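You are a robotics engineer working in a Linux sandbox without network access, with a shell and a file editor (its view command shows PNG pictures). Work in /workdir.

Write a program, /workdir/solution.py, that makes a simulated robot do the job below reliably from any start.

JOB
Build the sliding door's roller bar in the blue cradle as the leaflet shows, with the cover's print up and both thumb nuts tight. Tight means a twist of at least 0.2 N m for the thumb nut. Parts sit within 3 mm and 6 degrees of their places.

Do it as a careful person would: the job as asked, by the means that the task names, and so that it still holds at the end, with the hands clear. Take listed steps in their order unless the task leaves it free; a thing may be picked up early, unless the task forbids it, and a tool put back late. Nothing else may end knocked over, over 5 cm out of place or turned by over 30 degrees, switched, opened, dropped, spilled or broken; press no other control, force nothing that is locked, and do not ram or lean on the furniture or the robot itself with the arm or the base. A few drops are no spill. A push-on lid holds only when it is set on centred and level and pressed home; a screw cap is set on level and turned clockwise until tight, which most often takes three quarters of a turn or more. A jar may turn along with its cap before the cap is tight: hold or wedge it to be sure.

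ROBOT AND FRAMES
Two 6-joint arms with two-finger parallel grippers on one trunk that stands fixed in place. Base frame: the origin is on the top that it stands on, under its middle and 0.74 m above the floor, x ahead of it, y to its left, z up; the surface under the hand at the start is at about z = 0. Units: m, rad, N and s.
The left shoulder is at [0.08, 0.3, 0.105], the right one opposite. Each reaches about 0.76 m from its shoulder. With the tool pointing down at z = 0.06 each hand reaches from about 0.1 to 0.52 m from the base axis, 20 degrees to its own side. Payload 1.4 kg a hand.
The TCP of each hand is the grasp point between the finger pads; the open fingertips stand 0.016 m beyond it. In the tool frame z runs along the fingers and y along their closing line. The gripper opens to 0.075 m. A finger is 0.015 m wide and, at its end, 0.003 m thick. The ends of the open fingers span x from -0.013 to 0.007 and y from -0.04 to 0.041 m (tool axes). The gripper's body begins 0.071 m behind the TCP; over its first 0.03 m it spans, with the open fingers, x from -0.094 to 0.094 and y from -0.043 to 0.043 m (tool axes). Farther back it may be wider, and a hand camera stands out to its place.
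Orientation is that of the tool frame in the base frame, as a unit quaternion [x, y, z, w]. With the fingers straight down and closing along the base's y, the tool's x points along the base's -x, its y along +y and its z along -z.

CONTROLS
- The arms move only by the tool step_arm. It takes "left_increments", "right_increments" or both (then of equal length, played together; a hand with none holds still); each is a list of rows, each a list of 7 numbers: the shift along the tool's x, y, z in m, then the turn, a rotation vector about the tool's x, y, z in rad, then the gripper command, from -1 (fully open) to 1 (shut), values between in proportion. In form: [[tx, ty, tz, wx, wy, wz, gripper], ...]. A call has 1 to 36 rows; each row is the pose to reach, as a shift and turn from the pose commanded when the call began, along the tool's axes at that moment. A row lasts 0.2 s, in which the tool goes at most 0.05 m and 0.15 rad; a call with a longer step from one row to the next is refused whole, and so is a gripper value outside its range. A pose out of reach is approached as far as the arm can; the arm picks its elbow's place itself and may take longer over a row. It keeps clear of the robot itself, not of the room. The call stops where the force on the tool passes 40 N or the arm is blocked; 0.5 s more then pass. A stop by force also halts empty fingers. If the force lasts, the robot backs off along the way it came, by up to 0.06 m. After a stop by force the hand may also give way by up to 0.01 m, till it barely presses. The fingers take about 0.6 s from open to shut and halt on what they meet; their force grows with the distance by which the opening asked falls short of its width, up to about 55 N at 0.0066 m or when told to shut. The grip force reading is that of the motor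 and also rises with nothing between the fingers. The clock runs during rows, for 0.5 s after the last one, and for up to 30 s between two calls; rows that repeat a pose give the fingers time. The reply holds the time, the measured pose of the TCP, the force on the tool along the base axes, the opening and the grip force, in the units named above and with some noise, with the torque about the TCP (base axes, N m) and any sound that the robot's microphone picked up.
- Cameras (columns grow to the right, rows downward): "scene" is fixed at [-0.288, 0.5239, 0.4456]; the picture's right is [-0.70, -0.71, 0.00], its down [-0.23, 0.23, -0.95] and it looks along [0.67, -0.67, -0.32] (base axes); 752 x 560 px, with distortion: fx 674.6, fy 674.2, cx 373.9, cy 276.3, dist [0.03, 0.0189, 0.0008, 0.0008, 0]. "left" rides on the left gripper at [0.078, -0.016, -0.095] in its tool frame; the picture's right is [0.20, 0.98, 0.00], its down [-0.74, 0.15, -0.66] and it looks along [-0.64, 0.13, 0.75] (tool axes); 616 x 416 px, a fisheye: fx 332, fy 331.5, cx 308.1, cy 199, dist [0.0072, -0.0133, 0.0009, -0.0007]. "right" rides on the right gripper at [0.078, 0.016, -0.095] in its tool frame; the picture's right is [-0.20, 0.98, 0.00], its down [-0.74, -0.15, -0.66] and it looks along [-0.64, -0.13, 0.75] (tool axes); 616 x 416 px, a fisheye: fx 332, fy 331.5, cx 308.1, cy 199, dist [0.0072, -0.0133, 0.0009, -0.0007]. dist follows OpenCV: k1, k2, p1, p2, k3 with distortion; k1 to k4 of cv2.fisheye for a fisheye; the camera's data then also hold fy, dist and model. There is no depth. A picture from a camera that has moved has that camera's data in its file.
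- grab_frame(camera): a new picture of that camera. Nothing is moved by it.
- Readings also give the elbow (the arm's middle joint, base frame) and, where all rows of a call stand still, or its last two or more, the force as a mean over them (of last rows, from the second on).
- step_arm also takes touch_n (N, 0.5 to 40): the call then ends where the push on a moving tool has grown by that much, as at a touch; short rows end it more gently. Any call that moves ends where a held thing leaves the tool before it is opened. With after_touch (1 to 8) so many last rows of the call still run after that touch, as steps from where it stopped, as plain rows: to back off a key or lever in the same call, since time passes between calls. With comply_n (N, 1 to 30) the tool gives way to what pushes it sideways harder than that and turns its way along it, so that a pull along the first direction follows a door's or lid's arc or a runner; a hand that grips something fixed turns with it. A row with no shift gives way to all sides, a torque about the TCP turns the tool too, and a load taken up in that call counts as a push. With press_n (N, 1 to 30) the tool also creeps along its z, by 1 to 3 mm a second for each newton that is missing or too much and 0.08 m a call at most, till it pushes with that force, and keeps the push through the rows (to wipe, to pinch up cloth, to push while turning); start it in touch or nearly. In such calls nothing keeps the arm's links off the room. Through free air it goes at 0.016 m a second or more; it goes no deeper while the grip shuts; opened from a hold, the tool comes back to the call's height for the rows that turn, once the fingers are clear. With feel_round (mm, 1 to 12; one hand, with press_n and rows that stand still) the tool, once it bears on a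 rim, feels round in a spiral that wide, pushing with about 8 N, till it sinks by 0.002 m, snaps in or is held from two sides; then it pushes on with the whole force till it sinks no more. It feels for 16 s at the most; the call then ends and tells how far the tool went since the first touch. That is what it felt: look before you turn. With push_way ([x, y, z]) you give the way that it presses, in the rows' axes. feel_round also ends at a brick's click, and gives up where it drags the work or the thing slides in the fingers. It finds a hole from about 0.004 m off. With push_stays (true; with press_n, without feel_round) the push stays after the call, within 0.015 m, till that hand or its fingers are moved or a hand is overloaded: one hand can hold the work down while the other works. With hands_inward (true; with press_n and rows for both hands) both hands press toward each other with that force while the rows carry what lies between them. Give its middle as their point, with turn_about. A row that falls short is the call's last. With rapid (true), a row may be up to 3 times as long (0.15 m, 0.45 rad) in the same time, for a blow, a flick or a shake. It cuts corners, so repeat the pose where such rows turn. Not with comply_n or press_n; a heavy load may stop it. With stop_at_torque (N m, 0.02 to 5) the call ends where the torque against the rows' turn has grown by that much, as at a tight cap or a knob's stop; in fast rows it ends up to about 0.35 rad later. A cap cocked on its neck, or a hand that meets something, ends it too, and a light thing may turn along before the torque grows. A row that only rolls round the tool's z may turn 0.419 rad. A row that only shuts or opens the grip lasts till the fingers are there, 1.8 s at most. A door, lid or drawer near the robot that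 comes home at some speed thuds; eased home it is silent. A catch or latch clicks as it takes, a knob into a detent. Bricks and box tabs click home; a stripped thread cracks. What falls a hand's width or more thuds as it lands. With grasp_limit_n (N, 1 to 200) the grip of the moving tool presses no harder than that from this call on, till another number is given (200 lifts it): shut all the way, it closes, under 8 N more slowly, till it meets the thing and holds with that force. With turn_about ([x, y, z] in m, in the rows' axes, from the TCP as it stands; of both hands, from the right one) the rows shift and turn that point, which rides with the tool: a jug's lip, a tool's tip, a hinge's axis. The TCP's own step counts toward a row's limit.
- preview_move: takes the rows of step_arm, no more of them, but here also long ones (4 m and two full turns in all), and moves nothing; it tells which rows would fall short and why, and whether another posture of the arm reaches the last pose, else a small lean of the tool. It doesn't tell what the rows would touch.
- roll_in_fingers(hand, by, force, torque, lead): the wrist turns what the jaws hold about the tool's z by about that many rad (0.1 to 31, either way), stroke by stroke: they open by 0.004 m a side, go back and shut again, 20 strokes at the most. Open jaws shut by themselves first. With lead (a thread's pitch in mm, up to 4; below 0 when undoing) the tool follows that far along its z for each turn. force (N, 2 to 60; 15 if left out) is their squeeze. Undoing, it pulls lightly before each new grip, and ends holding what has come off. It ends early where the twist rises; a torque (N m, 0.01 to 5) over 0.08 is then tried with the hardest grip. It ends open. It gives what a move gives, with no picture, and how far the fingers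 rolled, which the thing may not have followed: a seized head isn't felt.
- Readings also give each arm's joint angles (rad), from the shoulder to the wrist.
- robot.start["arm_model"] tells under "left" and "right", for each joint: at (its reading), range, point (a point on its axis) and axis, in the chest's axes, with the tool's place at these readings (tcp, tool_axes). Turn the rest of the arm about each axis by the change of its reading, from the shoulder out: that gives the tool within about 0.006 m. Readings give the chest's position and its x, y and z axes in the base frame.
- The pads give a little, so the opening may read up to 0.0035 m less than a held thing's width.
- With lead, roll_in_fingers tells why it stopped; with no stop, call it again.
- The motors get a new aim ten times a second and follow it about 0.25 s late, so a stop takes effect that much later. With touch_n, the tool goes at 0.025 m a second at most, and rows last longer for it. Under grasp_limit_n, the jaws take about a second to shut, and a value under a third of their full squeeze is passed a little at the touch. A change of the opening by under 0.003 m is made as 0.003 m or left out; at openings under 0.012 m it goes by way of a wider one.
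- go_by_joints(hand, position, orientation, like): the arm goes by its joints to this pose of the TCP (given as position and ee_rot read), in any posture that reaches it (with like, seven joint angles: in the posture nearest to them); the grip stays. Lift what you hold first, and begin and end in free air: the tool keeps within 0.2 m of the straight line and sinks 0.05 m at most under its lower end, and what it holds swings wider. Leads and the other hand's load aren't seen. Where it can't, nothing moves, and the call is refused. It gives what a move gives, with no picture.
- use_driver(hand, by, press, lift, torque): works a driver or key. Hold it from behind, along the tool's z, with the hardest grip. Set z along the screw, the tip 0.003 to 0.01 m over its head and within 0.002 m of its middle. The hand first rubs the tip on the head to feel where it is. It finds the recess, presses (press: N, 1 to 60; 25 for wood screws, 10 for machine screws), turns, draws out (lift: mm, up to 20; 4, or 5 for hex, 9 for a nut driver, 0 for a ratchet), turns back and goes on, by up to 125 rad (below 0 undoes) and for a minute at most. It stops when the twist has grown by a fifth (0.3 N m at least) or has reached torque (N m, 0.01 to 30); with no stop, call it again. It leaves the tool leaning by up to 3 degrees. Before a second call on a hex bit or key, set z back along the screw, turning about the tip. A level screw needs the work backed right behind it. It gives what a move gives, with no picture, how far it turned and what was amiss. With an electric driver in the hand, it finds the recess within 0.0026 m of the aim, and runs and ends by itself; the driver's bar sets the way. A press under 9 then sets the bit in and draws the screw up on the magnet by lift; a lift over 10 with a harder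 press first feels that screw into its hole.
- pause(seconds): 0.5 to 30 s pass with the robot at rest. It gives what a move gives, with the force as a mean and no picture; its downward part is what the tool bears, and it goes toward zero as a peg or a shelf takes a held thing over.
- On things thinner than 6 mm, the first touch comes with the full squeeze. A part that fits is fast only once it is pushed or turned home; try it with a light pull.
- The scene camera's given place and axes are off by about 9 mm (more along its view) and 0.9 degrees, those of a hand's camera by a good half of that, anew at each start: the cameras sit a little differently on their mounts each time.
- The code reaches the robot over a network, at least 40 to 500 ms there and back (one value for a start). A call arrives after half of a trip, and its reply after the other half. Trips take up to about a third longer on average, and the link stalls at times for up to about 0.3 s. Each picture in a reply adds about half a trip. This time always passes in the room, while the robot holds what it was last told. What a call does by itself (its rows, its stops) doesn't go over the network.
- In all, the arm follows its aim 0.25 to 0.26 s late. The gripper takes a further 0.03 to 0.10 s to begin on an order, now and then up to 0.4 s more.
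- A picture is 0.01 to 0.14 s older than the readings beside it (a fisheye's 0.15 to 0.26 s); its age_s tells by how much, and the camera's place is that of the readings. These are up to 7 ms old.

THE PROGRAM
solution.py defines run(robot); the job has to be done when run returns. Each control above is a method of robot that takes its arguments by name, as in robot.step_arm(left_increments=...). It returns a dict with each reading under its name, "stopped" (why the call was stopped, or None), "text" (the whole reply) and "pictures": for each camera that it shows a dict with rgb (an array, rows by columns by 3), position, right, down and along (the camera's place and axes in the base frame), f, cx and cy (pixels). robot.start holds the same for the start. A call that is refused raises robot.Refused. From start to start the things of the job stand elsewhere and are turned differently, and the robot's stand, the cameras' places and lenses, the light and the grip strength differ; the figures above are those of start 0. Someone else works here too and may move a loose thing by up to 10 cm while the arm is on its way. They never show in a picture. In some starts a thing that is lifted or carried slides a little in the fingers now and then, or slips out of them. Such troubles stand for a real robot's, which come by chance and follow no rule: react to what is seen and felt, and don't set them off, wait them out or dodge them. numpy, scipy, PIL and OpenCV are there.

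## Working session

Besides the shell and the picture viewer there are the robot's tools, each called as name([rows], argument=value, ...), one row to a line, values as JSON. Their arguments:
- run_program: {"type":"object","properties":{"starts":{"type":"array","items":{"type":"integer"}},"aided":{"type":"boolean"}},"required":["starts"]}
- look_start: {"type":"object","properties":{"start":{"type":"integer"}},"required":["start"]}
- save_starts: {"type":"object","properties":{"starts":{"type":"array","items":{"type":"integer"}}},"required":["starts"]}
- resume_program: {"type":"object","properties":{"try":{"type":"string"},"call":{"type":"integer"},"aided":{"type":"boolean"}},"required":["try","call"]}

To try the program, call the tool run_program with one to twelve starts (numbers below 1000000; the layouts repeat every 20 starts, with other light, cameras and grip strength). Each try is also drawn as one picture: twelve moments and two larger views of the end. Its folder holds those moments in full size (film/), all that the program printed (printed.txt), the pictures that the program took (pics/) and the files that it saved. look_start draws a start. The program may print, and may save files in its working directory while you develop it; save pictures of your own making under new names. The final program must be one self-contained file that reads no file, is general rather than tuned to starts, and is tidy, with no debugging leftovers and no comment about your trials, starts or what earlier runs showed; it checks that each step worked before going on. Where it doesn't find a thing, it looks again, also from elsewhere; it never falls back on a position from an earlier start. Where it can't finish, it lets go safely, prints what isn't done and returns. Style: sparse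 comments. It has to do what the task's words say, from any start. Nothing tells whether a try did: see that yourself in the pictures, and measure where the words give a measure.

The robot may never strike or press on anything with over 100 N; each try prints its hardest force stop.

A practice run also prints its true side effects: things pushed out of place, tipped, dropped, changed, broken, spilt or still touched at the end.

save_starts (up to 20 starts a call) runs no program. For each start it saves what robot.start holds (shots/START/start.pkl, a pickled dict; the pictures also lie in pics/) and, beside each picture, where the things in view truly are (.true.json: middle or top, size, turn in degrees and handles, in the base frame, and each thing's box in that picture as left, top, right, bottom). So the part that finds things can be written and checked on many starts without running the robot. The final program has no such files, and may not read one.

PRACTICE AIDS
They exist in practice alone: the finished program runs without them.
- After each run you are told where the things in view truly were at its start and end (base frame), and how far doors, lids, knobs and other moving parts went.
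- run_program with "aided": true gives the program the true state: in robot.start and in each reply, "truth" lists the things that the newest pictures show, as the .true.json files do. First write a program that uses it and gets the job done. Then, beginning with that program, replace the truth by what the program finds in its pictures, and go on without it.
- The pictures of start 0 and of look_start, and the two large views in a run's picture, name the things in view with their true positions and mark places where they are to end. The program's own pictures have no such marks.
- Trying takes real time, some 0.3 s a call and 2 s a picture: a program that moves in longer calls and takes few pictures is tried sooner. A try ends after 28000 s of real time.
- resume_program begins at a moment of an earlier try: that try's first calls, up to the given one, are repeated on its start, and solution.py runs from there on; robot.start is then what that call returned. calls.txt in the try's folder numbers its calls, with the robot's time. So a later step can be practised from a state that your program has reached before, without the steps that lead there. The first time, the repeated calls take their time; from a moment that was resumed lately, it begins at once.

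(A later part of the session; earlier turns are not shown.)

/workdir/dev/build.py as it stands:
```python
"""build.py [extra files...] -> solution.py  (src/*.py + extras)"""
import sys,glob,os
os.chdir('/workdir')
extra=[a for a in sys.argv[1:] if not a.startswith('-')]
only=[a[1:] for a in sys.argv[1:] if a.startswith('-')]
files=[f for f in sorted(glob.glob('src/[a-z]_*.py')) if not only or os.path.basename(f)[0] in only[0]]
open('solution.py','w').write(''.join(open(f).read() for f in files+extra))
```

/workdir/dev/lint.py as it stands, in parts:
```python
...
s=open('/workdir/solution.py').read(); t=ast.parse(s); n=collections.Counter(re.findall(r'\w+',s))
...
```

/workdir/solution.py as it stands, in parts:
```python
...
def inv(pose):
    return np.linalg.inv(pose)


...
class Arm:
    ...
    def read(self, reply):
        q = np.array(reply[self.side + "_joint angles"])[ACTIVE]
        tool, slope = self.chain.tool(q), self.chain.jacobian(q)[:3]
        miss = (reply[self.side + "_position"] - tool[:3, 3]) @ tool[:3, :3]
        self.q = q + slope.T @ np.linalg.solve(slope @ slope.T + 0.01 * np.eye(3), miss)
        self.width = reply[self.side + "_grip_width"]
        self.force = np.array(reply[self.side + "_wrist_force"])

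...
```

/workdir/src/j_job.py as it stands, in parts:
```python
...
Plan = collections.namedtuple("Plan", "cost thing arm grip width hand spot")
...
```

```bash
cd /workdir; cat src/g_scene.py
```

```text
CELL = 5 * MM
CELLS = grid(np.arange(-0.3, 1.0, CELL), np.arange(-0.9, 0.9, CELL), [0.0]).reshape(260, 360, 3)
TRACE = [8, 5, 3, 2, 1.5]
NEARBY = grid((0, -7, 7), (0, -7, 7), [0]) * MM


def cell_of(points):
    index = np.clip((points[..., :2] - CELLS[0, 0, :2]) / CELL + 0.5, 0, np.array(CELLS.shape[:2]) - 1).astype(int)
    return index[..., 0], index[..., 1]


def spread_out(cells, by):
    size = 2 * round(by / CELL) + 1
    return cv2.dilate(cells.astype(np.float32), cv2.getStructuringElement(cv2.MORPH_ELLIPSE, (size, size)))


def distance_from(cells):
    return cv2.distanceTransform(np.uint8(cells == 0), cv2.DIST_L2, 3) * CELL


@functools.cache
def probes(shape):
    """Points just within a shape's outline, and points beyond it."""
    if shape.radius < 0.1:
        rim = shape.points[shape.sharp & (shape.solid >= 0)]
        rim = rim[::1 + len(rim) // 80]
        outward, gaps = unit(rim - shape.middle), ([-0.8], [2, 5])
    else:
        rim = np.vstack([grid(np.linspace(-1, 1, 18), (-1, 1), [1]), grid((-1, 1), np.linspace(-0.8, 0.8, 6), [1])])
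        outward, gaps = np.where(np.arange(len(rim))[:, None] < 36, Y, X) * rim, ([-2, -5, -12], [3, 6, 14])
        rim = rim * np.r_[shape.size[:2] / 2, shape.solids[0][:, 2].max() - 2 * MM]
    return [np.vstack([rim + outward * gap * MM for gap in side]) for side in gaps]


def colour_score(shape, poses, views):
    """How well the thing's colour fills its outline at each pose, and ends there."""
    score = 100 * np.minimum(apply(poses, np.vstack(shape.solids[:3]))[..., 2].min(1) + 2 * MM, 0)
    for view in views:
        within, beyond = (view.colour_at(apply(view.sees(poses), points)) for points in probes(shape))
        score += ((within == shape.colour).mean(1) - (within == TABLE).mean(1)
                  - (beyond == shape.colour).mean(1)) / len(views)
    return score


def fit_colour(shape, pose, views, spread):
    """The best pose by colour near this one, and its score."""
    random, mean, cov = np.random.default_rng(0), np.zeros(6), np.diag(np.square(spread))
    for _ in range(12):
        steps = random.multivariate_normal(mean, cov, 150)
        score = colour_score(shape, pose @ frame(steps[:, :3], Rotation.from_rotvec(steps[:, 3:]).as_matrix()), views)
        best = steps[np.argsort(-score)[:20]]
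        cov = 0.6 * (best - mean).T @ (best - mean) / 20 + 0.3 * cov
        mean = best.mean(0)
    return pose @ nudge(mean), score.max()


class Scene(Estimate):
    """Finds things in pictures, and keeps a map of what the ground looked like."""

    def __init__(self, arms):
        super().__init__(arms)
        self.views, self.lens, self.lost, self.fallen = [], {}, {}, []
        self.votes = np.zeros(CELLS.shape[:2] + (HIDDEN,), np.float32)
        self.trodden = np.any([norm(CELLS - at) < 0.16 for at in (0, *[arm.chain.foot for arm in arms])], 0)

    def identify(self, view, blob):
        """The thing that matches a blob best, and how well. Only near a fall may it be toppled, or on the work."""
        best = 0.0, None
        for kind in KINDS_OF[blob.colour]:
            if any(t.kind == kind and norm(view.ground(blob.middle, 0) - t.pose[:3, 3]) < 0.35 for t in self.fallen):
                floor = self.floor_under(view, blob)
                tilts = [(0, 0), *FALLS[kind], *LEANS] if floor or blob.bare > 0.2 else []
            else:
                floor, tilts = None, [(0, 0)] if blob.bare > 0.4 else []
            for tilt in tilts:
                for pose in view.poses_at(blob.middle, SHAPES[kind], tilt, floor or 0):
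                    fit = blob.overlap(view.outline(SHAPES[kind], view.sees(pose))) - 0.02 * any(tilt)
                    if fit > best[0]:
                        best = fit, Thing(kind, pose, floor=floor)
        return best

    def floor_under(self, view, blob):
        """The height of the table, the cradle, the plate or the cover, whichever a part at this blob lies on."""
        floors = [0.0]
        for strip in [t for t in self.all(*LONG) if not t.holder]:
            corner = strip.shape.solids[0][-1]
            floor = strip.pose[2, 3] + corner[2]
            if (abs(apply(inv(strip.pose), view.ground(blob.middle, floor + 7 * MM))) < corner)[:2].all():
                floors.append(floor)
        return max(floors)

    def hides(self, view, thing):
        """Whether the long things, or the picture's edge, would hide too much of a part that lies so."""
        covers = [(t.shape, view.sees(t.pose)) for t in self.all(*LONG) if not t.holder]
        shown = self.in_sight(view, thing.shape, view.sees(thing.pose), thing.shape.face, covers)
        return shown.mean() < (0.3 if thing.floor else 0.7)

    def register(self, view):
        self.travelled(view.arm, view.q)
        pairs = self.pair(view, view.blobs)
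        self.centre_on(view, pairs)
        for thing, _ in pairs:
            thing.sightings += 1
        return pairs

    def discover(self, view, pairs):
        """Adds the things that are new, or that this picture shows to be other than was thought."""
        known = {blob: thing for thing, blob in pairs}
        for blob in view.blobs:
            fit, thing = self.identify(view, blob)
            # Glare cuts into the blob of a brass part that lies on its side.
            glare = 0.27 if blob.colour == BRASS and thing and thing.floor is not None else 0
            if fit + glare < 0.78 - 1.5 / blob.area ** 0.5 or view.range(thing.pose) > 0.65 or self.hides(view, thing):
                continue
            taken_for, thing.nearest = known.get(blob), view.range(thing.pose)
            if taken_for and fit < 0.07 + blob.overlap(view.outline(taken_for.shape, view.sees(taken_for.pose))):
                continue
            alike = [t for t in self.all(*KINDS_OF[blob.colour]) if t.holder in (None, view.arm)]
            rivals = [t for t, pixel in zip(alike, self.spots(view, alike)[0])
                      if norm(pixel - blob.middle) < 0.9 * blob.area ** 0.5]
            if not any(t.fitted or t.holder or t.nearest < 0.7 * thing.nearest for t in rivals):
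                for rival in rivals:
                    self.forget(rival)
                self.centre_on(view, [(self.add(thing, thing.level(0.05, 0.3)), blob)])
                if thing.floor is not None and self.find_tilt(view, thing) < 0.75:
                    self.forget(thing)

    def find_tilt(self, view, thing):
        """Finds how a part lies that may have fallen: flat on its floor, or else leaning. Gives its share."""
        shape = thing.shape
        pixel = view.project(apply(view.sees(thing.pose), shape.middle))
        for tilts, lean, least in ([(0, 0), *FALLS[thing.kind]], 0, 0.72), (LEANS, 0.2, 0.78), ((), 0, SEEN):
            starts = [thing.pose]
            for tilt in tilts:
                poses = view.poses_at(pixel, shape, tilt, thing.floor + 0.04 * lean)
                poses = np.vstack([shifted(pose, NEARBY) for pose in poses])
                starts += list(poses[np.argsort(-colour_score(shape, poses, [view]))[:3 + len(poses) // 30]])
            fits = self.fits(view, thing, starts, [4 * MM, 4 * MM, 0.04 * lean, lean, lean, 0.2])
            scores = [share + 2 * self.detail(shape, pose, [view]) - 0.04 * pose[2, 2] for share, pose in fits]
            share, pose = fits[np.argmax(scores) if max(scores) > scores[0] + 0.1 else 0]
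            if share >= least:
                self.reset(thing, pose, [0.01, 0.01, 0.02 * lean, lean / 4, lean / 4, 0.1])
                self.trace(view, [thing], [3, 2, 1.5])
                break
        return share

    def doubt(self, view, thing):
        """How many pixels a thing may lie off its expected place in the picture."""
        (pose, chain), = self.sights(view, [thing])
        local = view.slope(pose, thing.shape.face[:8])[1].reshape(-1, 6) @ chain
        return np.sqrt(((local @ self.cov) * local).sum(1).mean())

    def refine(self, view):
        near = [t for t in self.things if t.holder is view.arm or not t.holder
                and view.range(t.pose) < 0.33 + 2 * t.shape.radius and self.doubt(view, t) < 12
                and (view.colour_at(apply(view.sees(t.pose), t.shape.face)) != HIDDEN).any()]
        found = self.trace(view, near, TRACE)
        for thing in [t for t, share in found.items() if share > 0.75 and not t.holder]:
            thing.nearest = min(thing.nearest, view.range(thing.pose))
        return found

    def lose(self, thing):
        """Forgets a thing that isn't where it was, and marks the ground around as worth another look."""
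        self.votes[norm(CELLS - thing.pose[:3, 3] * [1, 1, 0]) < 0.11 + thing.shape.radius] *= 0.1
        if thing.kind in LONG:
            self.views, self.lost[thing.kind] = [], thing.pose
        self.forget(thing)

    def drop_vanished(self, view):
        blockers = self.blockers(view)
        for thing in [t for t in self.things if not (t.holder or t.fitted) and view.range(t.pose) < 0.5]:
            pose = view.sees(thing.pose)
            colours = view.colour_at(apply(pose, thing.shape.face))
            colours = colours[self.in_sight(view, thing.shape, pose, thing.shape.face, blockers) & (colours != HIDDEN)]
            small = min(thing.shape.size[:2]) * view.focal[0] / view.range(thing.pose) < 3 * self.doubt(view, thing)
            if len(colours) > 0.4 * len(thing.shape.face) and (colours == TABLE).mean() > 0.6 and not small:
                self.lose(thing)

    def absorb(self, view):
        self.discover(view, self.register(view))
        found = self.refine(view)
        self.drop_vanished(view)
        self.vote(view)
        return found

    def settle_in(self, views):
        """Takes in the first pictures, beginning with those that overlap most."""
        for arm in self.arms:
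            own = [view for view in views if view.arm is arm]
            self.fit_mount(own)
            tones = np.vstack([view.ground_tones() for view in own])
            arm.table = np.median(tones, 0)
            for spread in (2, 1, 1):
                arm.table = np.median(tones[(abs(tones - arm.table) < np.array([0.4, 0.05, 0.07]) * spread).all(1)], 0)
            for view in own:
                view.classify()
            self.lens[arm] = own[0]
        waiting = list(views)
        while waiting:
            view = max(waiting, key=lambda v: (len(self.pair(v, v.blobs)), sum(b.bare > 0.5 for b in v.blobs)))
            waiting.remove(view)
            self.discover(view, self.register(view))
        for view in views:
            self.absorb(view)

    def vote(self, view):
        """Notes each cell's colour on the map, leaving out the things that are known."""
        seen = apply(inv(view.pose), CELLS)
        shown = np.where(norm(seen) < 0.7, view.without(self.blockers(view)).colour_at(seen), HIDDEN)
        where = np.nonzero(shown != HIDDEN)
        self.votes[where] *= 0.85
        self.votes[(*where, shown[where])] += 1
        self.views = self.views[-23:] + [copy.copy(view)]

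    @staticmethod
    def footprint(things, margin):
        cells = np.zeros(CELLS.shape[:2])
        for thing in things:
            cells[cell_of(apply(thing.pose, thing.shape.top))] = 1
        return spread_out(cells, margin) > 0

    def terrain(self):
        """Heights of what isn't known: wide patches of no table are taken as tall, narrow ones as low clutter."""
        table, total = self.votes[..., TABLE], self.votes.sum(2)
        self.trodden |= self.footprint([t for t in self.all(*LONG) if not t.holder], 0.025)
        depth = distance_from(self.trodden | (table > 0.4 * total))
        return 4 * np.maximum(depth - 0.02, 0), np.float32(0.016) * (total > 2 * table + 0.5)

    def leeway(self):
        """How far each cell lies from what may be a wall: from the table's edge as seen, and from wide gaps in it."""
        table = np.uint8(self.trodden | (self.votes[..., TABLE] > 0.6 * self.votes.sum(2)))
        patches, table = (cv2.morphologyEx(table, cv2.MORPH_OPEN, np.ones((size, size))) for size in (3, 9))
        outline = max(cv2.findContours(table, cv2.RETR_EXTERNAL, cv2.CHAIN_APPROX_SIMPLE)[0], key=cv2.contourArea)
        within, depth = cv2.fillConvexPoly(np.zeros_like(table), cv2.convexHull(outline), 1), distance_from(patches)
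        gaps = cv2.connectedComponents(np.uint8(depth > 0.035))[1]
        wide = np.isin(gaps, gaps[depth > 0.08])
        return np.dstack([distance_from(1 - within) - distance_from(within), distance_from(wide) - 0.04])

    def strips(self, shape):
        """Places on the map where a strip of this size and colour may lie, the likeliest first."""
        share = self.votes[..., shape.colour] / (self.votes.sum(2) + 0.2)
        cells = grid(*[np.arange(-40, 41) * CELL] * 2, [0.0]).reshape(81, 81, 3)
        yaws, scores, (length, width) = np.arange(0, 180, 5) * DEG, [], shape.size[:2]
        for yaw in yaws:
            x, y, _ = np.moveaxis(cells @ spin(Z, yaw), 2, 0)
            zones = [(abs(x) < length / 2) & (abs(y - off) < width / 3) for off in (0, width + 0.005, -width - 0.005)]
            inside, one, two = (cv2.filter2D(share, -1, zone / zone.sum()) for zone in zones)
            scores.append(inside - np.maximum(one, two))
        score, turn = np.max(scores, 0), np.argmax(scores, 0)
        peaks = np.argwhere((score == spread_out(score, 0.06)) & (score > 0.3))
        return [flat(*CELLS[i, j], yaws[turn[i, j]]) for i, j in sorted(peaks, key=lambda p: -score[tuple(p)])[:5]]

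    def detail(self, shape, pose, views):
        """How well a small part's edges, or a strip's pins or holes, show where this pose has them."""
        hits = []
        for view in views:
            seen = view.sees(pose)
            index = self.visible_edges(view, shape, seen, view.gripper())[0]
            index = index[(shape.solid[index] < 0) | (shape.points[index, 2] > 10 * MM) | (shape.radius < 0.1)]
            if len(index):
                miss, _, contrast = self.match(view, view.rgb.astype(np.float32), shape, seen, index, 1.5)[:3]
                hits += list(np.clip(contrast / 8, 0, 1) * (abs(miss) < 1.2))
        return np.sum(hits) / (len(hits) + 30)

    def outlines(self, shape, anywhere):
        """Fits a strip wherever one may lie: at new places on the map, on top of the work, and where one was lost."""
        alike = [t for t in self.all(*LONG) if t.shape.colour == shape.colour]
        places = [pose for pose in self.strips(shape) if all(norm((t.pose - pose)[:2, 3]) > 0.04 for t in alike)]
        places += [t.pose @ flat(0, y, 0.015, yaw) for t in alike if t.fitted
                   for y, yaw in [(0, 0), *grid((-0.02, 0.02), (-0.15, 0.15))]]
        starts = [(shifted(pose, Z * anywhere[2]), anywhere) for pose in places]
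        starts += [(pose @ flat(0, y, 0), [0.04, 0.02, 0, 0, 0, 0.1]) for kind, pose in self.lost.items()
                   if not self.all(kind) and pose[2, 3] < 0.025 for y in (0, -0.04, 0.04, -0.08, 0.08)]
        for pose, spread in starts:
            shown = [(v.colour_at(apply(v.sees(pose), shape.face)) == shape.colour).mean() / v.range(pose)
                     for v in self.views]
            views = [self.views[k] for k in np.argsort(shown)[::-1][:6] if shown[k] > 0.3 * max(shown)]
            if len(views) > 1:
                pose, score = fit_colour(shape, pose, views, spread)
                if score > 0.3:
                    yield [pose, pose @ flat(0, 0, 0, np.pi)], views

    def adopt(self, kind, pose, spread, views):
        """Adds a long thing if its edges show in the pictures."""
        thing, shares = self.add(Thing(kind, pose), spread), [0]
        for view in views[:4]:
            self.register(view)
            shares.append(self.refine(view).get(thing, 0))
        if max(shares) < 0.5:
            self.forget(thing)
        else:
            thing.fitted = kind == "cradle"
            self.votes[self.footprint([thing], 0.03), thing.shape.colour] = 0

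    def find_long(self):
        if not self.all("cradle"):
            label = grid(np.arange(-45, 46, 5), (-35, -32, -29), [8]) * MM
            for poses, views in self.outlines(SHAPES["cradle"], [0.012, 0.006, 0, 0, 0, 0.03]):
                blue = [np.mean([v.colour_at(apply(v.sees(pose), label)) == BLUE for v in views])
                        - 0.2 * np.sign(pose[:3, 1] @ pose[:3, 3]) for pose in poses]
                self.adopt("cradle", poses[np.argmin(blue)], [0.005, 0.005, 0.1 * MM, 0.001, 0.0005, 0.02], views)
                break
        if len(self.all("plate", "cover")) < 2:
            for poses, views in self.outlines(SHAPES["cover"], [0.02, 0.008, 0.01, 0.25, 0.04, 0.04]):
                holes = [self.detail(SHAPES["cover"], pose, views) for pose in poses]
                pose = poses[np.argmax(holes)]
                kind = "plate" if self.detail(SHAPES["plate"], pose, views) > 0.64 * max(holes) else "cover"
                if max(holes) > 1.6 * min(holes) + 0.04 and not self.all(kind):
                    self.adopt(kind, pose, [0.005, 0.004, 0.004, 0.08, 0.02, 0.02], views)
                if len(self.all("plate", "cover")) == 2:
                    break
```

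```bash
cd /workdir; sed -n 1,330p src/j_job.py
```

```text
# ---------------------------------------------------------------- the job

class Step:
    """A part's place on its base, and how far above it the part first meets what takes it (mm)."""

    def __init__(self, kind, at, z, entry, base="plate"):
        self.kind, self.base, self.seat, self.entry = kind, base, flat(*np.r_[at, z] * MM), entry * MM


STEPS = ([Step("plate", (0, 0), SADDLE, 7, "cradle")] + [Step("bush", at, 4, 21) for at in AXLES]
         + [Step("wheel", at, 6, 13) for at in AXLES] + [Step("spacer", at, 4, 32) for at in STUDS]
         + [Step("guide", (0, 0), 4, 11)] + [Step("buffer", at, 4, 11) for at in TONGUES]
         + [Step("cover", (0, 0), 20, 16)] + [Step("nut", at, 30, 6) for at in STUDS])
HOVER, RAKE_HOVER = 0.035, 0.016
THREAD = 6 * MM
SNUG, TWIST = 0.12, 0.42
PATIENCE = 450
WIDE, NARROW = 9 * MM, 5 * MM
# Ways in which a thing may slide between the fingers: along the tool's x and z, and turned about the closing line.
SLIDING = grid(np.arange(-16, 17, 2) * MM, np.arange(-12, 13, 2) * MM, np.arange(-40, 41, 8) * DEG)
SLIDES = frame(PAD + SLIDING[:, :2] @ [X, Z], spin(Y, SLIDING[:, 2])) @ frame(-PAD)
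NEAR_SLIDES = np.isin(np.round(norm(SLIDING[:, :2]) / MM, 1), (0, 4)) & (abs(SLIDING[:, 2]) < 0.45)
PRINT = grid(np.arange(-28, 28, 0.7), np.arange(2, 16, 0.7), [4]) * MM
OVERTURNED = frame(Z * 4 * MM, spin(Y, np.pi))
# Poses of the cover, on edge between the arms, in which one hand may pass it to the other.
MEETINGS = np.array([flat(x, 0, z, yaw * DEG) @ frame(axes=spin(X, roll * DEG))
                     for x, z, yaw, roll in grid((0.3, 0.35, 0.4), (0.17, 0.23), range(0, 360, 15), (-90, 90))])
# A plan with a grip number below zero rakes the thing to the spot.
Plan = collections.namedtuple("Plan", "cost thing arm grip width hand spot")


class Builder(Mover):
    """Works through the leaflet's steps."""

    def __init__(self, robot):
        super().__init__(robot)
        self.steps = list(STEPS)

    def goal(self, step):
        return self.scene.all(step.base)[0].pose @ step.seat

    def loose(self, kind):
        return [thing for thing in self.scene.all(kind) if not (thing.fitted or thing.holder or thing.given_up)]

    def astray(self, step):
        """Parts that have fallen on the work, or lie at this step's seat without being in it."""
        return [t for t in self.scene.all(step.kind) if not (t.fitted or t.holder)
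                and (t.floor or norm((t.pose - self.goal(step))[:2, 3]) < 0.025)]

    def unexplored(self, kind=None):
        """How much each cell of the table is worth a look: if it is little seen, or has shown this kind's colour."""
        reach, votes = np.min([norm(CELLS - arm.chain.foot) for arm in self.arms], 0), self.scene.votes
        cradles = self.scene.all("cradle")
        if not cradles:
            return 1.0 * (reach < 0.6)
        along_it, behind = np.moveaxis(apply(inv(cradles[0].pose), CELLS), 2, 0)[:2]
        worth = 0.1 + 0.3 ** votes.sum(2)
        if kind:
            hints = (votes[..., SHAPES[kind].colour] > 0.25 * votes.sum(2)) & (self.scene.terrain()[0] == 0)
            worth += 2 * spread_out(hints, 0.015)
        return (reach < 0.8) * (abs(along_it) < 0.65) * (abs(behind) < 0.35) * worth

    def survey(self):
        def complete():
            return all(len(self.scene.all(kind)) >= sum(step.kind == kind for step in STEPS) for kind in HOLDS)

        if not self.search(lambda: self.scene.all("cradle"), self.unexplored()):
            return False
        self.search(complete, self.unexplored(), 6)
        self.choose_parks()
        return True

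    def free_spots(self, room, thing):
        """Poses on the bare table, among the job's things, with room around them."""
        shape, votes = thing.shape, self.scene.votes
        known = np.array([t.pose[:2, 3] for t in self.scene.things if t.sightings > 1 or t.kind in LONG])
        hull = ConvexHull(np.vstack([known, *[arm.chain.foot[:2] for arm in self.arms]])).equations
        bare = (votes[..., TABLE] > 0.7 * votes.sum(2)) & ((CELLS[..., :2] @ hull[:, :2].T + hull[:, 2]).max(2) < 0.03)
        places = CELLS[::5, ::5][bare[::5, ::5]]
        yaws = np.arange(0, 360 / shape.turns, 30) * DEG if shape.turns else np.zeros(1)
        poses = frame(places[:, None], spin(Z, yaws)).reshape(-1, 4, 4)
        half = shape.size / MM / 2 + 6
        under = lattice((-half[0], half[0]), (-half[1], half[1]), (0, 0), 12) + shape.middle * [1, 1, 0]
        return poses[(room.gap(room.wide, poses, under) >= 0) & bare[cell_of(apply(poses, under))].all(1)]

    def awkwardness(self, pose):
        """How far a place is from where either arm works best."""
        return min(abs(norm(pose[:3, 3] - arm.chain.foot) - 0.35) for arm in self.arms)

    def rakes(self, thing, arm):
        """Plans to hook the shut fingertips behind a thing's top and draw it to where it is easier to take."""
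        room, top, shut = Room(self.scene, arm, [thing], True), thing.shape.top, np.zeros(len(RAKES))
        better = max(self.awkwardness(thing.pose) - 0.025, 0.15)
        for crown in [top[norm(top[:, :2] / MM - at) < 25] for at in AXLES] if thing.kind == "plate" else [top]:
            crown = apply(thing.pose, crown[crown[:, 2] > crown[:, 2].max() - MM])
            middle = crown.mean(0)
            for heading, length in itertools.product(range(0, 360, 15), (0.035, 0.07, 0.11)):
                axes, way = spin(Z, heading * DEG), -1 - heading // 30
                pull, (behind, aside, _) = -axes[:, 0] * length, ((crown - middle) @ axes).T
                spot = shifted(thing.pose, pull)
                if pull @ (middle - thing.pose[:3, 3]) < -1e-4 or self.awkwardness(spot) > better:
                    continue
                hook = frame(middle + axes[:, 0] * behind[abs(aside) < 7 * MM].max(), axes)
                costs = np.mean([room.rate(shifted(hook, share * pull)[None], RAKES, shut, lift)[0]
                                 for share, lift in ((0, RAKE_HOVER), (0.33, 0), (0.67, 0), (1, 0))], 0)
                swept = apply(shifted(thing.pose, np.linspace(0.2, 1, 5)[:, None] * pull), thing.shape.face)
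                costs += 9 + 20 * (self.awkwardness(spot) + (room.tight[fine_cell(swept)] > 0).mean())
                costs += 3 * thing.setbacks[arm, way]
                if thing.kind == "cover":
                    askew = abs(np.sin(2 * (heading * DEG - yaw_of(spot))))
                    costs += 30 * length + 2 * askew + 4 * (self.taking(room, "cover", spot)[0].min() > 20)
                yield Plan(costs.min(), thing, arm, way, 0, hook @ RAKES[costs.argmin()], spot)

    def rightings(self, thing, arm):
        """Plans to set a toppled part down so that it tips upright, or first to lay it where that can be done."""
        room, shape, grips = Room(self.scene, arm, [thing], True), thing.shape, ALL_ROUND[thing.kind]

        def holding(poses):
            costs, hands = room.rate(poses, grips.poses, grips.widths + WIDE, HOVER)
            return np.where(abs(hands[:, 2, 1]) < 0.25, costs + 20 * (1 + hands[:, 2, 2]) ** 2, np.inf), hands

        def taking(pose):
            poses = pose @ shape.spins
            return holding(poses[abs(poses[:, 2, 1]) < abs(pose[2, 1]) + 0.1])

        first, hands = taking(thing.pose)
        first += [2 * thing.setbacks[arm, k] + thing.setbacks[arm] for k in range(len(first))]
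        ends = (-0.2, 0.2) if thing.kind in ("bush", "nut") else (-1.8, -0.2, 0.2, 1.8)
        falls = FALLS[thing.kind]
        tipping = np.vstack([lying(shape, (x * end, y * end))[::2] for x, y in falls if y < 180 for end in ends])
        stages = np.vstack([lying(shape, tilt)[::2] for tilt in falls])
        places = np.unique(self.free_spots(room, thing)[:, :3, 3], axis=0)
        cramped = abs(norm(places - arm.chain.foot) - 0.3) + 0.1 * norm(places - thing.pose[:3, 3])
        cramped -= np.minimum(distance_from(room.easy)[fine_cell(places)] * FINE / CELL, 0.1)
        yield Plan(np.inf, thing, arm, 0, 0, None, None)
        for place in places[np.argsort(cramped)[:12:4]] if np.isfinite(first.min()) else ():
            last, there = holding(shifted(tipping, place))
            ways = [(cost + 2 + min((cost + last).min(), 60), at) for cost, at in map(taking, shifted(stages, place))]
            for costs, there in (last, there), *ways:
                k = (first + costs).argmin()
                yield Plan(first[k] + costs[k], thing, arm, k, grips.widths[k], hands[k], there[k] @ inv(grips.poses[k]))

    @staticmethod
    def taking(room, kind, pose):
        """For each grip: what it costs to take a part that lies so, and the tool's pose."""
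        grips = GRIPS[kind]
        costs, hands = room.rate(pose @ SHAPES[kind].spins, grips.poses, grips.widths + WIDE, HOVER)
        return costs + 2.8 * grips.pitches ** 2 + grips.costs, hands

    def seating(self, room, step):
        """For each grip: what it costs to put a part in its seat, and the tool's pose."""
        grips, poses = GRIPS[step.kind], self.goal(step) @ SHAPES[step.kind].spins
        costs, hands = room.rate(poses, grips.poses, grips.widths + NARROW, step.entry + 0.016)
        return costs + 16 * grips.pitches ** 2 + grips.costs, hands

    def plan(self, step):
        """The cheapest way on: straight to the seat, or to a spot on the table for a new grip."""
        grips, spins = GRIPS[step.kind], SHAPES[step.kind].spins
        astray = [thing for thing in self.astray(step) if not thing.given_up]
        things = astray or self.loose(step.kind)
        if all(thing.toppled() for thing in things):
            thing = min(things, key=lambda t: t.nearest)
            return min((plan for arm in self.arms for plan in self.rightings(thing, arm)), key=lambda p: p.cost)
        rooms = {arm: Room(self.scene, arm, astray, True) for arm in self.arms}
        seating = {arm: self.seating(room, step)[0] for arm, room in rooms.items()}

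        def best(costs, thing, arm, hands, spot=None):
            k = costs.argmin()
            return Plan(costs[k], thing, arm, k, grips.widths[k], hands[k], spot)

        takes = []
        for thing, arm in itertools.product([t for t in things if not t.toppled()], self.arms):
            costs, hands = self.taking(Room(self.scene, arm, [thing], True), step.kind, thing.pose)
            costs += [2 * thing.setbacks[arm, k] + 1.5 * thing.setbacks[arm] for k in range(len(costs))]
            takes.append((costs + 3 / (1 + thing.sightings), thing, arm, hands))
        plans = [best(costs + seating[arm], thing, arm, hands) for costs, thing, arm, hands in takes]
        costs, thing, arm, hands = min(takes, key=lambda take: take[0].min())
        second = min(self.arms, key=lambda a: seating[a].min())
        if costs.min() > (30 if step.kind == "cover" else 9):
            plans += [rake for _, thing, arm, _ in takes for rake in self.rakes(thing, arm)]
        if min(plan.cost for plan in plans) > costs.min() + seating[second].min() + 4:
            spots = self.free_spots(rooms[arm], thing)
            awkward = sum((norm(spots[:, :3, 3] - a.chain.foot) - 0.33) ** 2 for a in (arm, second))
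            awkward += 0.1 * norm(spots[:, :3, 3] - thing.pose[:3, 3]) ** 2
            for spot in spots[np.argsort(awkward)[:30]]:
                there = rooms[arm].rate(spot @ spins, grips.poses, grips.widths + WIDE, HOVER)[0]
                onward = (self.taking(rooms[second], step.kind, spot)[0] + seating[second]).min()
                plans.append(best(costs + there + onward + 2, thing, arm, hands, spot))
        return min(plans, key=lambda plan: plan.cost)

    def grasp(self, plan):
        _, thing, arm, _, width, hand, _ = plan
        grip, opening = inv(thing.pose) @ hand, Room(self.scene, arm, [thing]).opening(hand, width)
        self.preset(arm, opening)
        for _ in range(3):
            arrived = self.arrive(arm, hand, 0.018)
            if not arrived or norm((arm.hand() - hand)[:3, 3]) < 2 * MM:
                break
        if not (arrived and self.close_on(arm, thing, grip, width)):
            self.set_fingers(arm, opening)
        self.rise(arm, 0.025)
        return arm.held

    def close_on(self, arm, thing, grip, width):
        self.set_fingers(arm, 0)
        if -4 * MM < arm.width - width < 2.5 * MM and arm.width > MM:
            self.scene.hand_over(thing, arm, True)
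            self.scene.squeeze(thing, grip)
            self.scene.views = []
            arm.holding = width, arm.width
        return arm.held

    def face_down(self, thing):
        """Whether this is the cover, and the last picture shows no print on it."""
        if thing.kind == "cover":
            seen = apply(self.view.sees(thing.placed()), PRINT)
            seen = seen[self.view.colour_at(seen) != HIDDEN]
            return len(seen) > len(PRINT) / 3 and self.view.ink(seen) < 0.04

    def meeting(self, giver, taker, step):
        """The giver's tool pose and the taker's grip that leave both arms the most play."""
        grips, held = GRIPS["cover"], inv(giver.held.pose)
        fingers = apply(OVERTURNED @ grips.poses, FINGER[::5])[:, :, None] - apply(held, FINGER[::5])
        play = np.minimum(*[arm.chain.margin(arm.posture(np.array([hands, hands @ frame(-Z * 0.06)]))).min(0)
                            for arm, hands in ((giver, MEETINGS[:, None] @ held),
                                               (taker, MEETINGS[:, None] @ OVERTURNED @ grips.poses))])
        play -= 0.03 * grips.costs + 0.5 * grips.pitches ** 2 + 9 * (norm(fingers[..., ::2]).min((1, 2)) < 0.015)
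        play -= 0.01 * np.minimum(self.seating(Room(self.scene, taker, parked=True), step)[0], 40)
        where, k = np.unravel_index(play.argmax(), play.shape)
        return MEETINGS[where] @ held, grips.poses[k]

    def turn_over(self, giver, step):
        """Passes the cover to the other hand, which takes it by its other face. Gives the arm that has it then."""
        cover, (taker,) = giver.held, set(self.arms) - {giver}
        hand, grip = self.meeting(giver, taker, step)
        if not (self.travel(giver, giver.posture(hand)) and giver.holds()):
            return giver
        within, taker.grip = cover.pose, -1.0
        self.scene.hand_over(cover, giver, False)
        self.scene.reset(cover, cover.pose @ OVERTURNED, np.zeros(6))
        if self.travel(taker, taker.posture(cover.pose @ grip @ frame(-Z * 0.06))):
            for short in (0.025, -0.002):
                if self.scene.refind_long(self.picture(taker), cover) < SEEN:
                    break
                self.glide(taker, cover.pose @ grip @ frame(-Z * short))
            else:
                self.close_on(taker, cover, grip, giver.holding[0])
            free = giver if taker.held else taker
            self.set_fingers(free, OPEN)
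            self.glide(free, free.hand() @ frame(-Z * 0.05))
        if not taker.held:
            self.scene.reset(cover, giver.hand() @ within, [MM] * 3 + [0.02] * 3)
            self.scene.hand_over(cover, giver, True)
        self.make_way(cover.holder)
        return cover.holder

    def rake(self, plan):
        _, thing, arm, _, _, hand, spot = plan
        if self.arrive(arm, hand):
            share = np.linspace(-0.15, 1, 30)[:, None]
            way = np.maximum(share, 0) * (spot - thing.pose)[:3, 3] - np.minimum(1 + share / 0.15, 1) * Z * 4.5 * MM
            self.trace(arm, shifted(hand, way), touch_n=20)
            thing.pose = shifted(thing.pose, (arm.hand() - hand)[:3, 3] * [1, 1, 0])
        self.rise(arm, HOVER)
        self.scene.loosen(thing, [0.01, 0.01, 0, 0, 0, 0.3 * thing.shape.sided])
        self.scene.views = []
        if thing.kind in LONG:
            self.scene.lose(thing)
        self.look(arm)

    def watch(self, arm):
        """Looks, and follows the held thing if it has slid in the fingers. False if it is gone."""
        thing, before = arm.held, arm.held.pose
        if arm.holds():
            self.scene.loosen(thing, [0.5 * MM, 0, 0.5 * MM, 0, 0.02, 0])
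            share = self.look(arm).get(thing, 1)
            if share < WELL_SEEN[thing.kind] or norm((thing.pose - before)[:3, 3]) > 1.2 * MM:
                slid = [before] + [p for p in SLIDES @ before if np.ptp(pinched(thing.shape, p, MM)) > arm.width - MM]
                starts = [*(SLIDES[NEAR_SLIDES] @ before), *self.scene.likeliest(self.view, thing, np.array(slid))]
                self.scene.refind(self.view, thing, [thing.pose, *starts], [3 * MM, MM / 3, 3 * MM, 0.02, 0.1, 0.03])
            return True
        self.scene.hand_over(thing, arm, False)
        self.look_for(arm, thing)
        return False

    def look_for(self, arm, thing):
        """Forgets a thing that has fallen, and looks for it around its last place."""
        count = len(self.scene.all(thing.kind))
        self.scene.lose(thing)
        self.scene.fallen.append(thing)
        self.look(arm)
        around = np.exp(-(norm((CELLS - thing.pose[:3, 3])[..., :2]) / 0.1) ** 2)
        self.search(lambda: len(self.scene.all(thing.kind)) >= count, 10 * around, 4)

    def let_go(self, arm):
        thing = arm.held
        self.scene.hand_over(thing, arm, False)
        self.set_fingers(arm, Room(self.scene, arm, [thing]).opening(arm.hand(), arm.holding[0]))
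        self.scene.views = []
        self.rise(arm, HOVER)
        self.sync(arm)
        self.set_fingers(arm, Room(self.scene, arm).gape(arm.hand(), arm.holding[0]))

    def bring(self, arm, goal, lift):
        """Carries the held thing to above its goal, and sets it right again if it has slid on the way."""
        thing = arm.held
        for _ in range(3):
            grip, width = inv(thing.pose)[None], np.array([arm.holding[0] + NARROW])
            cost, hand = Room(self.scene, arm).rate(goal @ thing.shape.spins, grip, width, lift)
            arrived = np.isfinite(cost[0]) and self.arrive(arm, shifted(hand[0], Z * lift), afar=True)
            if not (self.watch(arm) and arrived):
                return False
            if (abs(offset(grip[0] @ thing.pose)) < [5 * MM] * 3 + [0.15] * 3).all():
                break
        return True

    def set_down(self, arm, spot):
        thing, upright = arm.held, spot[2, 2] > 0.999
        if upright:
            spot = shifted(spot, -Z * apply(spot @ inv(thing.pose), finger_points(arm.width))[:, 2].min(initial=0))
        if self.bring(arm, spot, 0.02) and self.lower(arm, spot, 8):
            self.relax(arm)
            self.let_go(arm)
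            if upright:
                self.scene.reset(thing, flat(*thing.pose[:2, 3], 0, yaw_of(thing.pose)), thing.level(3 * MM, 0.03))
                self.look(arm)
            else:
                self.look_for(arm, thing)
```

```bash
cd /workdir; sed -n 331,600p src/j_job.py
```

```text
    def put_aside(self, arm):
        """Frees the hand at the nearest free spot or, failing that, on what lies under it."""
        spots = self.free_spots(Room(self.scene, arm), arm.held)
        far = norm((spots - arm.held.placed())[:, :2, 3]) + norm(spots[:, :3, 3] - arm.chain.foot) / 2
        for spot in spots[np.argsort(far)[:40]]:
            if arm.held:
                self.set_down(arm, spot)
        if arm.held and self.watch(arm):
            thing = arm.held
            self.lower(arm, shifted(thing.placed(), -Z * thing.placed()[2, 3]))
            self.relax(arm)
            self.let_go(arm)
            self.look_for(arm, thing)

    def lower(self, arm, goal, force=12):
        """Takes the held thing straight down to beyond the goal, or until it meets that much force."""
        thing = arm.held
        heights = np.arange((thing.placed() - goal)[2, 3] - MM, -0.4 * MM * force, -1.5 * MM)
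        hands = shifted(goal, Z * heights[:, None]) @ thing.turn_at(goal) @ inv(thing.pose)
        postures = arm.posture(hands, arm.q - arm.aim)
        if len(postures) and arm.chain.margin(postures).min() > 0:
            self.follow(arm, postures, touch_n=force)
            return True

    def line_up(self, arm, step):
        thing = arm.held
        for _ in range(3):
            goal = self.goal(step)
            arrived = self.arrive(arm, shifted(goal, Z * (step.entry + 3 * MM)) @ thing.turn_at(goal) @ inv(thing.pose))
            if not (self.watch(arm) and arrived):
                return False
            miss = thing.miss(self.goal(step))
            if norm(miss[:2]) + thing.shape.radius * abs(miss[5]) / 2 < 1.1 * MM:
                break
        return True

    def insert(self, arm, step):
        thing = arm.held
        if not self.bring(arm, self.goal(step), step.entry + 0.016):
            return False
        for _ in range(4):
            if not self.line_up(arm, step):
                return False
            self.lower(arm, self.goal(step))
            if step.kind in SMALL and 1.5 * MM < thing.miss(self.goal(step))[2] < step.entry - 3 * MM:
                self.sync(arm)
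                self.lower(arm, self.goal(step), 28)
            self.relax(arm)
            if not self.watch(arm):
                return False
            miss = thing.miss(self.goal(step))
            if miss[2] < 2 * MM and norm(miss[:2]) < 3 * MM:
                self.let_go(arm)
                return self.check(arm, thing, step)
            self.rise(arm, max(step.entry + 0.008 - miss[2], 0.006))
        return False

    def stroke(self, arm, nut, grip):
        """Tool poses on a nut, over as wide a clockwise turn as there is room for."""
        heading = np.arctan2(*(nut.pose[:3, 3] - arm.chain.foot)[1::-1])
        hands = frame(nut.pose[:3, 3], spin(Z, heading - np.linspace(-2, 2, 34))) @ GRIPS["nut"].poses[grip]
        postures, room = arm.posture(hands), Room(self.scene, arm, [nut], True)
        free = arm.chain.margin(np.array([postures, arm.posture(shifted(hands, Z * 0.012))])).min(0) > 0.04
        free &= (room.gap(room.wide, hands, BULK) > 0) & (room.elbow_room(postures, 0.04) > 0)
        runs = np.nonzero(np.diff(np.r_[0, free, 0]))[0].reshape(-1, 2)
        return hands[slice(*max(runs, key=np.diff, default=(0, 0)))]

    def follow_nut(self, arm, nut, grip):
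        self.scene.loosen(nut, [0, 0, MM, 0, 0, 0])
        self.look(arm)
        return self.stroke(arm, nut, grip)

    def tighten(self, nut, step):
        """Runs a nut down with a light grip until it is snug, then draws it up twice, slowly, with the full one."""
        pitches = abs(GRIPS["nut"].pitches)

        def ease(arm, grip):
            return len(self.stroke(arm, nut, grip)) - 25 * pitches[grip] - 30 * norm(nut.pose[:3, 3] - arm.chain.foot)

        arm, grip = max(itertools.product(self.arms, np.nonzero(pitches < 0.6)[0]), key=lambda way: ease(*way))
        hands, opening, snug, pulls = self.stroke(arm, nut, grip), GRIPS["nut"].widths[0] + 0.012, False, 0
        if len(hands) < 10:
            return False
        self.make_way(arm)
        self.preset(arm, opening)
        hand, place = hands[arm.chain.margin(arm.posture(shifted(hands, Z * 0.02))).argmax()], nut.pose[:3, 3]
        if not self.arrive(arm, shifted(hand, Z * 0.02), afar=True):
            return False
        hands = self.follow_nut(arm, nut, grip)
        self.arrive(arm, shifted(hand, nut.pose[:3, 3] - place))
        for _ in range(9 + 450 // len(hands)):
            self.trace(arm, hands[max(np.argmax(hands[:, :3, 0] @ arm.hand()[:3, 0]), 1)::-1])
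            hands = self.follow_nut(arm, nut, grip)
            if norm((arm.hand() - hands[0])[:3, 3] * [1, 1, 0.6]) > 1.8 * MM and not self.arrive(arm, hands[0]):
                break
            self.set_fingers(arm, 0, 200 if snug else 20)
            slowly = frame(nut.pose[:3, 3], spin(Z, np.arange(34) * -0.03)) @ shifted(hands[0], -nut.pose[:3, 3])
            turning = slowly if snug else hands
            turning = shifted(turning, -Z * np.linspace(0, 1.5 * MM, len(turning))[:, None])
            stopped = self.trace(arm, turning, stop_at_torque=TWIST if snug else SNUG)
            holds = "torque" in (stopped or "")
            snug, pulls = holds, pulls + 1 if snug else pulls * holds
            self.relax(arm)
            self.set_fingers(arm, opening)
            if snug and pulls >= 2:
                break
        self.rise(arm, HOVER)
        self.follow_nut(arm, nut, grip)
        sunk = -nut.miss(self.goal(step))[2]
        nut.fitted = sunk > 1.5 * MM
        return snug and pulls >= 2 and sunk > THREAD / 2

    def check(self, arm, thing, step):
        """Looks whether a part sits in its place."""
        scene, shape, base = self.scene, thing.shape, self.scene.all(step.base)[0]
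        seat, turning = step.seat @ thing.turn_at(self.goal(step)), MM / shape.radius
        scene.loosen(thing, [0.02] * 3 + [0.5, 0.5, 0.5 * shape.sided])
        scene.tie(thing, base, seat, [0.6 * MM, 0.6 * MM, 2 * MM, 0.03, turning, turning])
        thing.fitted = True
        share = self.look(arm).get(thing, 0)
        if share < WELL_SEEN[thing.kind]:
            pitch, roll = np.minimum(6 * MM / shape.size[:2], 0.25)
            tilts = frame(axes=np.vstack([spin(X, [0, roll, -roll]), spin(Y, [pitch, -pitch])]))
            raised = shifted(base.pose @ seat, Z * np.arange(0, step.entry + MM, 4 * MM)[:, None])
            spread = [2 * MM] * 3 + [0.1, 2 * turning, 2 * turning * shape.sided]
            share = scene.refind(self.view, thing, (raised[:, None] @ tilts).reshape(-1, 4, 4), spread)
        miss, askew = thing.miss(self.goal(step)), (3 if step.kind in LONG else 5) * DEG
        in_place = norm(miss[:3]) < 2.2 * MM and norm(miss[3:]) < askew
        thing.fitted = share >= SEEN and in_place and not self.face_down(thing)
        if thing.fitted:
            scene.tie(thing, base, seat, [0.3 * MM] * 3 + [0.003, 0.2 * turning, 0.5 * turning])
        elif share < SEEN:
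            scene.lose(thing)
        return thing.fitted

    def inspect(self, step):
        """Looks whether a small part that was lost from sight sits in this seat after all. Gives the part."""
        ways = [(*self.seating(Room(self.scene, arm, parked=True), step), arm) for arm in self.arms]
        costs, hands, arm = min(ways, key=lambda way: way[0].min())
        if step.kind in LONG or self.astray(step) or np.isinf(costs.min()):
            return None
        hover = shifted(hands[costs.argmin()], Z * HOVER)
        self.make_way(arm)
        self.preset(arm, Room(self.scene, arm).gape(hover, GRIPS[step.kind].widths[costs.argmin()]))
        if not self.arrive(arm, hover, afar=True):
            return None
        thing = self.scene.add(Thing(step.kind, self.goal(step)), np.zeros(6))
        return thing if self.check(arm, thing, step) else None

    def sight(self, arm, thing):
        """Takes a close look at a thing that is about to be taken. False if it isn't there."""
        self.scene.loosen(thing, [MM, MM, 0, 0, 0, 0.02 * thing.shape.sided])
        share = self.look(arm).get(thing, 0)
        if thing not in self.scene.things or thing.floor is not None and self.scene.hides(self.view, thing):
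            return False
        if thing.floor is not None:
            share = self.scene.find_tilt(self.view, thing)
        elif share < WELL_SEEN[thing.kind] and thing.kind in LONG:
            share = self.scene.refind_long(self.view, thing)
        elif share < WELL_SEEN[thing.kind]:
            share = self.scene.refind(self.view, thing, shifted(thing.pose, NEARBY), thing.level(4 * MM, 0.2))
        if share < SEEN:
            self.scene.lose(thing)
        return share >= SEEN

    def approach(self, plan, hover):
        """Brings the hand over a thing, with the fingers set, and looks at it."""
        _, thing, arm, k, width, _, _ = plan
        self.make_way(arm)
        self.preset(arm, 0 if k < 0 else Room(self.scene, arm).gape(hover, width))
        if self.arrive(arm, hover, afar=True) and self.sight(arm, thing):
            return True
        thing.setbacks.update([arm, (arm, k)])
        return False

    def fit(self, step):
        """Gets a part to its seat, planning anew after each close look and each move. Gives the part."""
        sighted, until = [], self.time + PATIENCE
        for _ in range(40):
            if self.time > until or not self.search(lambda: self.loose(step.kind), self.unexplored(step.kind)):
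                break
            cost, thing, arm, k, _, hand, _ = plan = self.plan(step)
            if np.isinf(cost):
                thing.given_up = True
                continue
            hover, place = shifted(hand, Z * (RAKE_HOVER if k < 0 else HOVER)), thing.pose[:3, 3]
            away = offset(inv(hover) @ arm.hand())
            if sighted[-1:] != [(arm, thing)] or norm(away[:3]) > 0.012 or norm(away[3:]) > 0.3:
                sighted = sighted + [(arm, thing)] if self.approach(plan, hover) else []
                if len(sighted) < 4 or norm(thing.pose[:3, 3] - place) > MM:
                    continue
            sighted = []
            if self.act(plan, step):
                return thing

    def act(self, plan, step):
        """Carries out a plan. True if the part is in its seat after it."""
        _, thing, arm, k, _, _, spot = plan
        if k < 0:
            thing.setbacks = collections.Counter({(arm, k): thing.setbacks[arm, k] + 1})
            self.rake(plan)
            return False
        face_down = self.face_down(thing)
        taken = self.grasp(plan)
        if taken and face_down:
            arm, spot = self.turn_over(arm, step), None
            face_down = arm is plan.arm
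        if taken and spot is not None:
            self.set_down(arm, spot)
        elif taken and not face_down and self.insert(arm, step):
            return True
        if arm.held or not taken:
            thing.setbacks.update([arm, (arm, k)])
        if arm.held:
            self.put_aside(arm)
        return False

    def carry_out(self, step):
        self.scene.fallen = [thing for thing in self.scene.fallen if thing.kind == step.kind]
        seated = [t for t in self.scene.all(step.kind) if t.fitted and norm(t.miss(self.goal(step))[:2]) < 5 * MM]
        part = seated[0] if seated else self.fit(step) or self.inspect(step)
        if not part:
            self.scene.fallen.append(Thing(step.kind, self.goal(step)))
        return part and (step.kind != "nut" or self.tighten(part, step))

    def stand_back(self):
        """Sets down or lets go of what the hands hold, and parks the arms."""
        for arm in self.arms:
            if arm.held:
                self.put_aside(arm)
            elif arm.grip == 1 and arm.width > 3 * MM:
                self.relax(arm)
                self.set_fingers(arm, arm.width + WIDE)
                self.rise(arm, HOVER)
        for arm in self.arms:
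            self.make_way(arm)

    def persist(self, action, *arguments):
        """Tries an action up to three times, from a fresh start each time."""
        for _ in range(3):
            try:
                if action(*arguments):
                    return True
            except Exception as error:
                print("Interrupted by", repr(error))
            self.unsure = set(self.arms)
            self.stand_back()
            for thing in self.scene.things:
                thing.given_up = False
        return False

    def assemble(self):
        while self.steps and self.persist(self.carry_out, self.steps[0]):
            self.steps.pop(0)
        self.stand_back()


def run(robot):
    builder = Builder(robot)
    try:
        builder.first_look()
        if builder.persist(builder.survey):
            builder.assemble()
    except Exception as error:
        print("Stopped by", repr(error))
    left = ", ".join(step.kind for step in builder.steps)
    print(f"Not done: {left}." if left else "The roller bar is built and both nuts are tight.")
```

```bash
cd /workdir; python3 - <<'E'
import re
p='src/j_job.py'; s=open(p).read()
old="""                k = (first + costs).argmin()
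                yield Plan(first[k] + costs[k], thing, arm, k, grips.widths[k], hands[k], there[k] @ inv(grips.poses[k]))
"""
new="""                k = (first + costs).argmin()
                spot = there[k] @ inv(grips.poses[k])
                yield Plan(first[k] + costs[k], thing, arm, k, grips.widths[k], hands[k], spot)
"""
assert old in s
open(p,'w').write(s.replace(old,new))
E
python3 dev/build.py; python3 dev/lint.py; cp -r src bak/src_043; tail -15 solution.py; grep -n "truth\|pickle\|_RESUME" solution.py
```

```text
long []
unused ['_', 'run'] []
undefined set()
words [] 2236
        while self.steps and self.persist(self.carry_out, self.steps[0]):
            self.steps.pop(0)
        self.stand_back()


def run(robot):
    builder = Builder(robot)
    try:
        builder.first_look()
        if builder.persist(builder.survey):
            builder.assemble()
    except Exception as error:
        print("Stopped by", repr(error))
    left = ", ".join(step.kind for step in builder.steps)
    print(f"Not done: {left}." if left else "The roller bar is built and both nuts are tight.")
```

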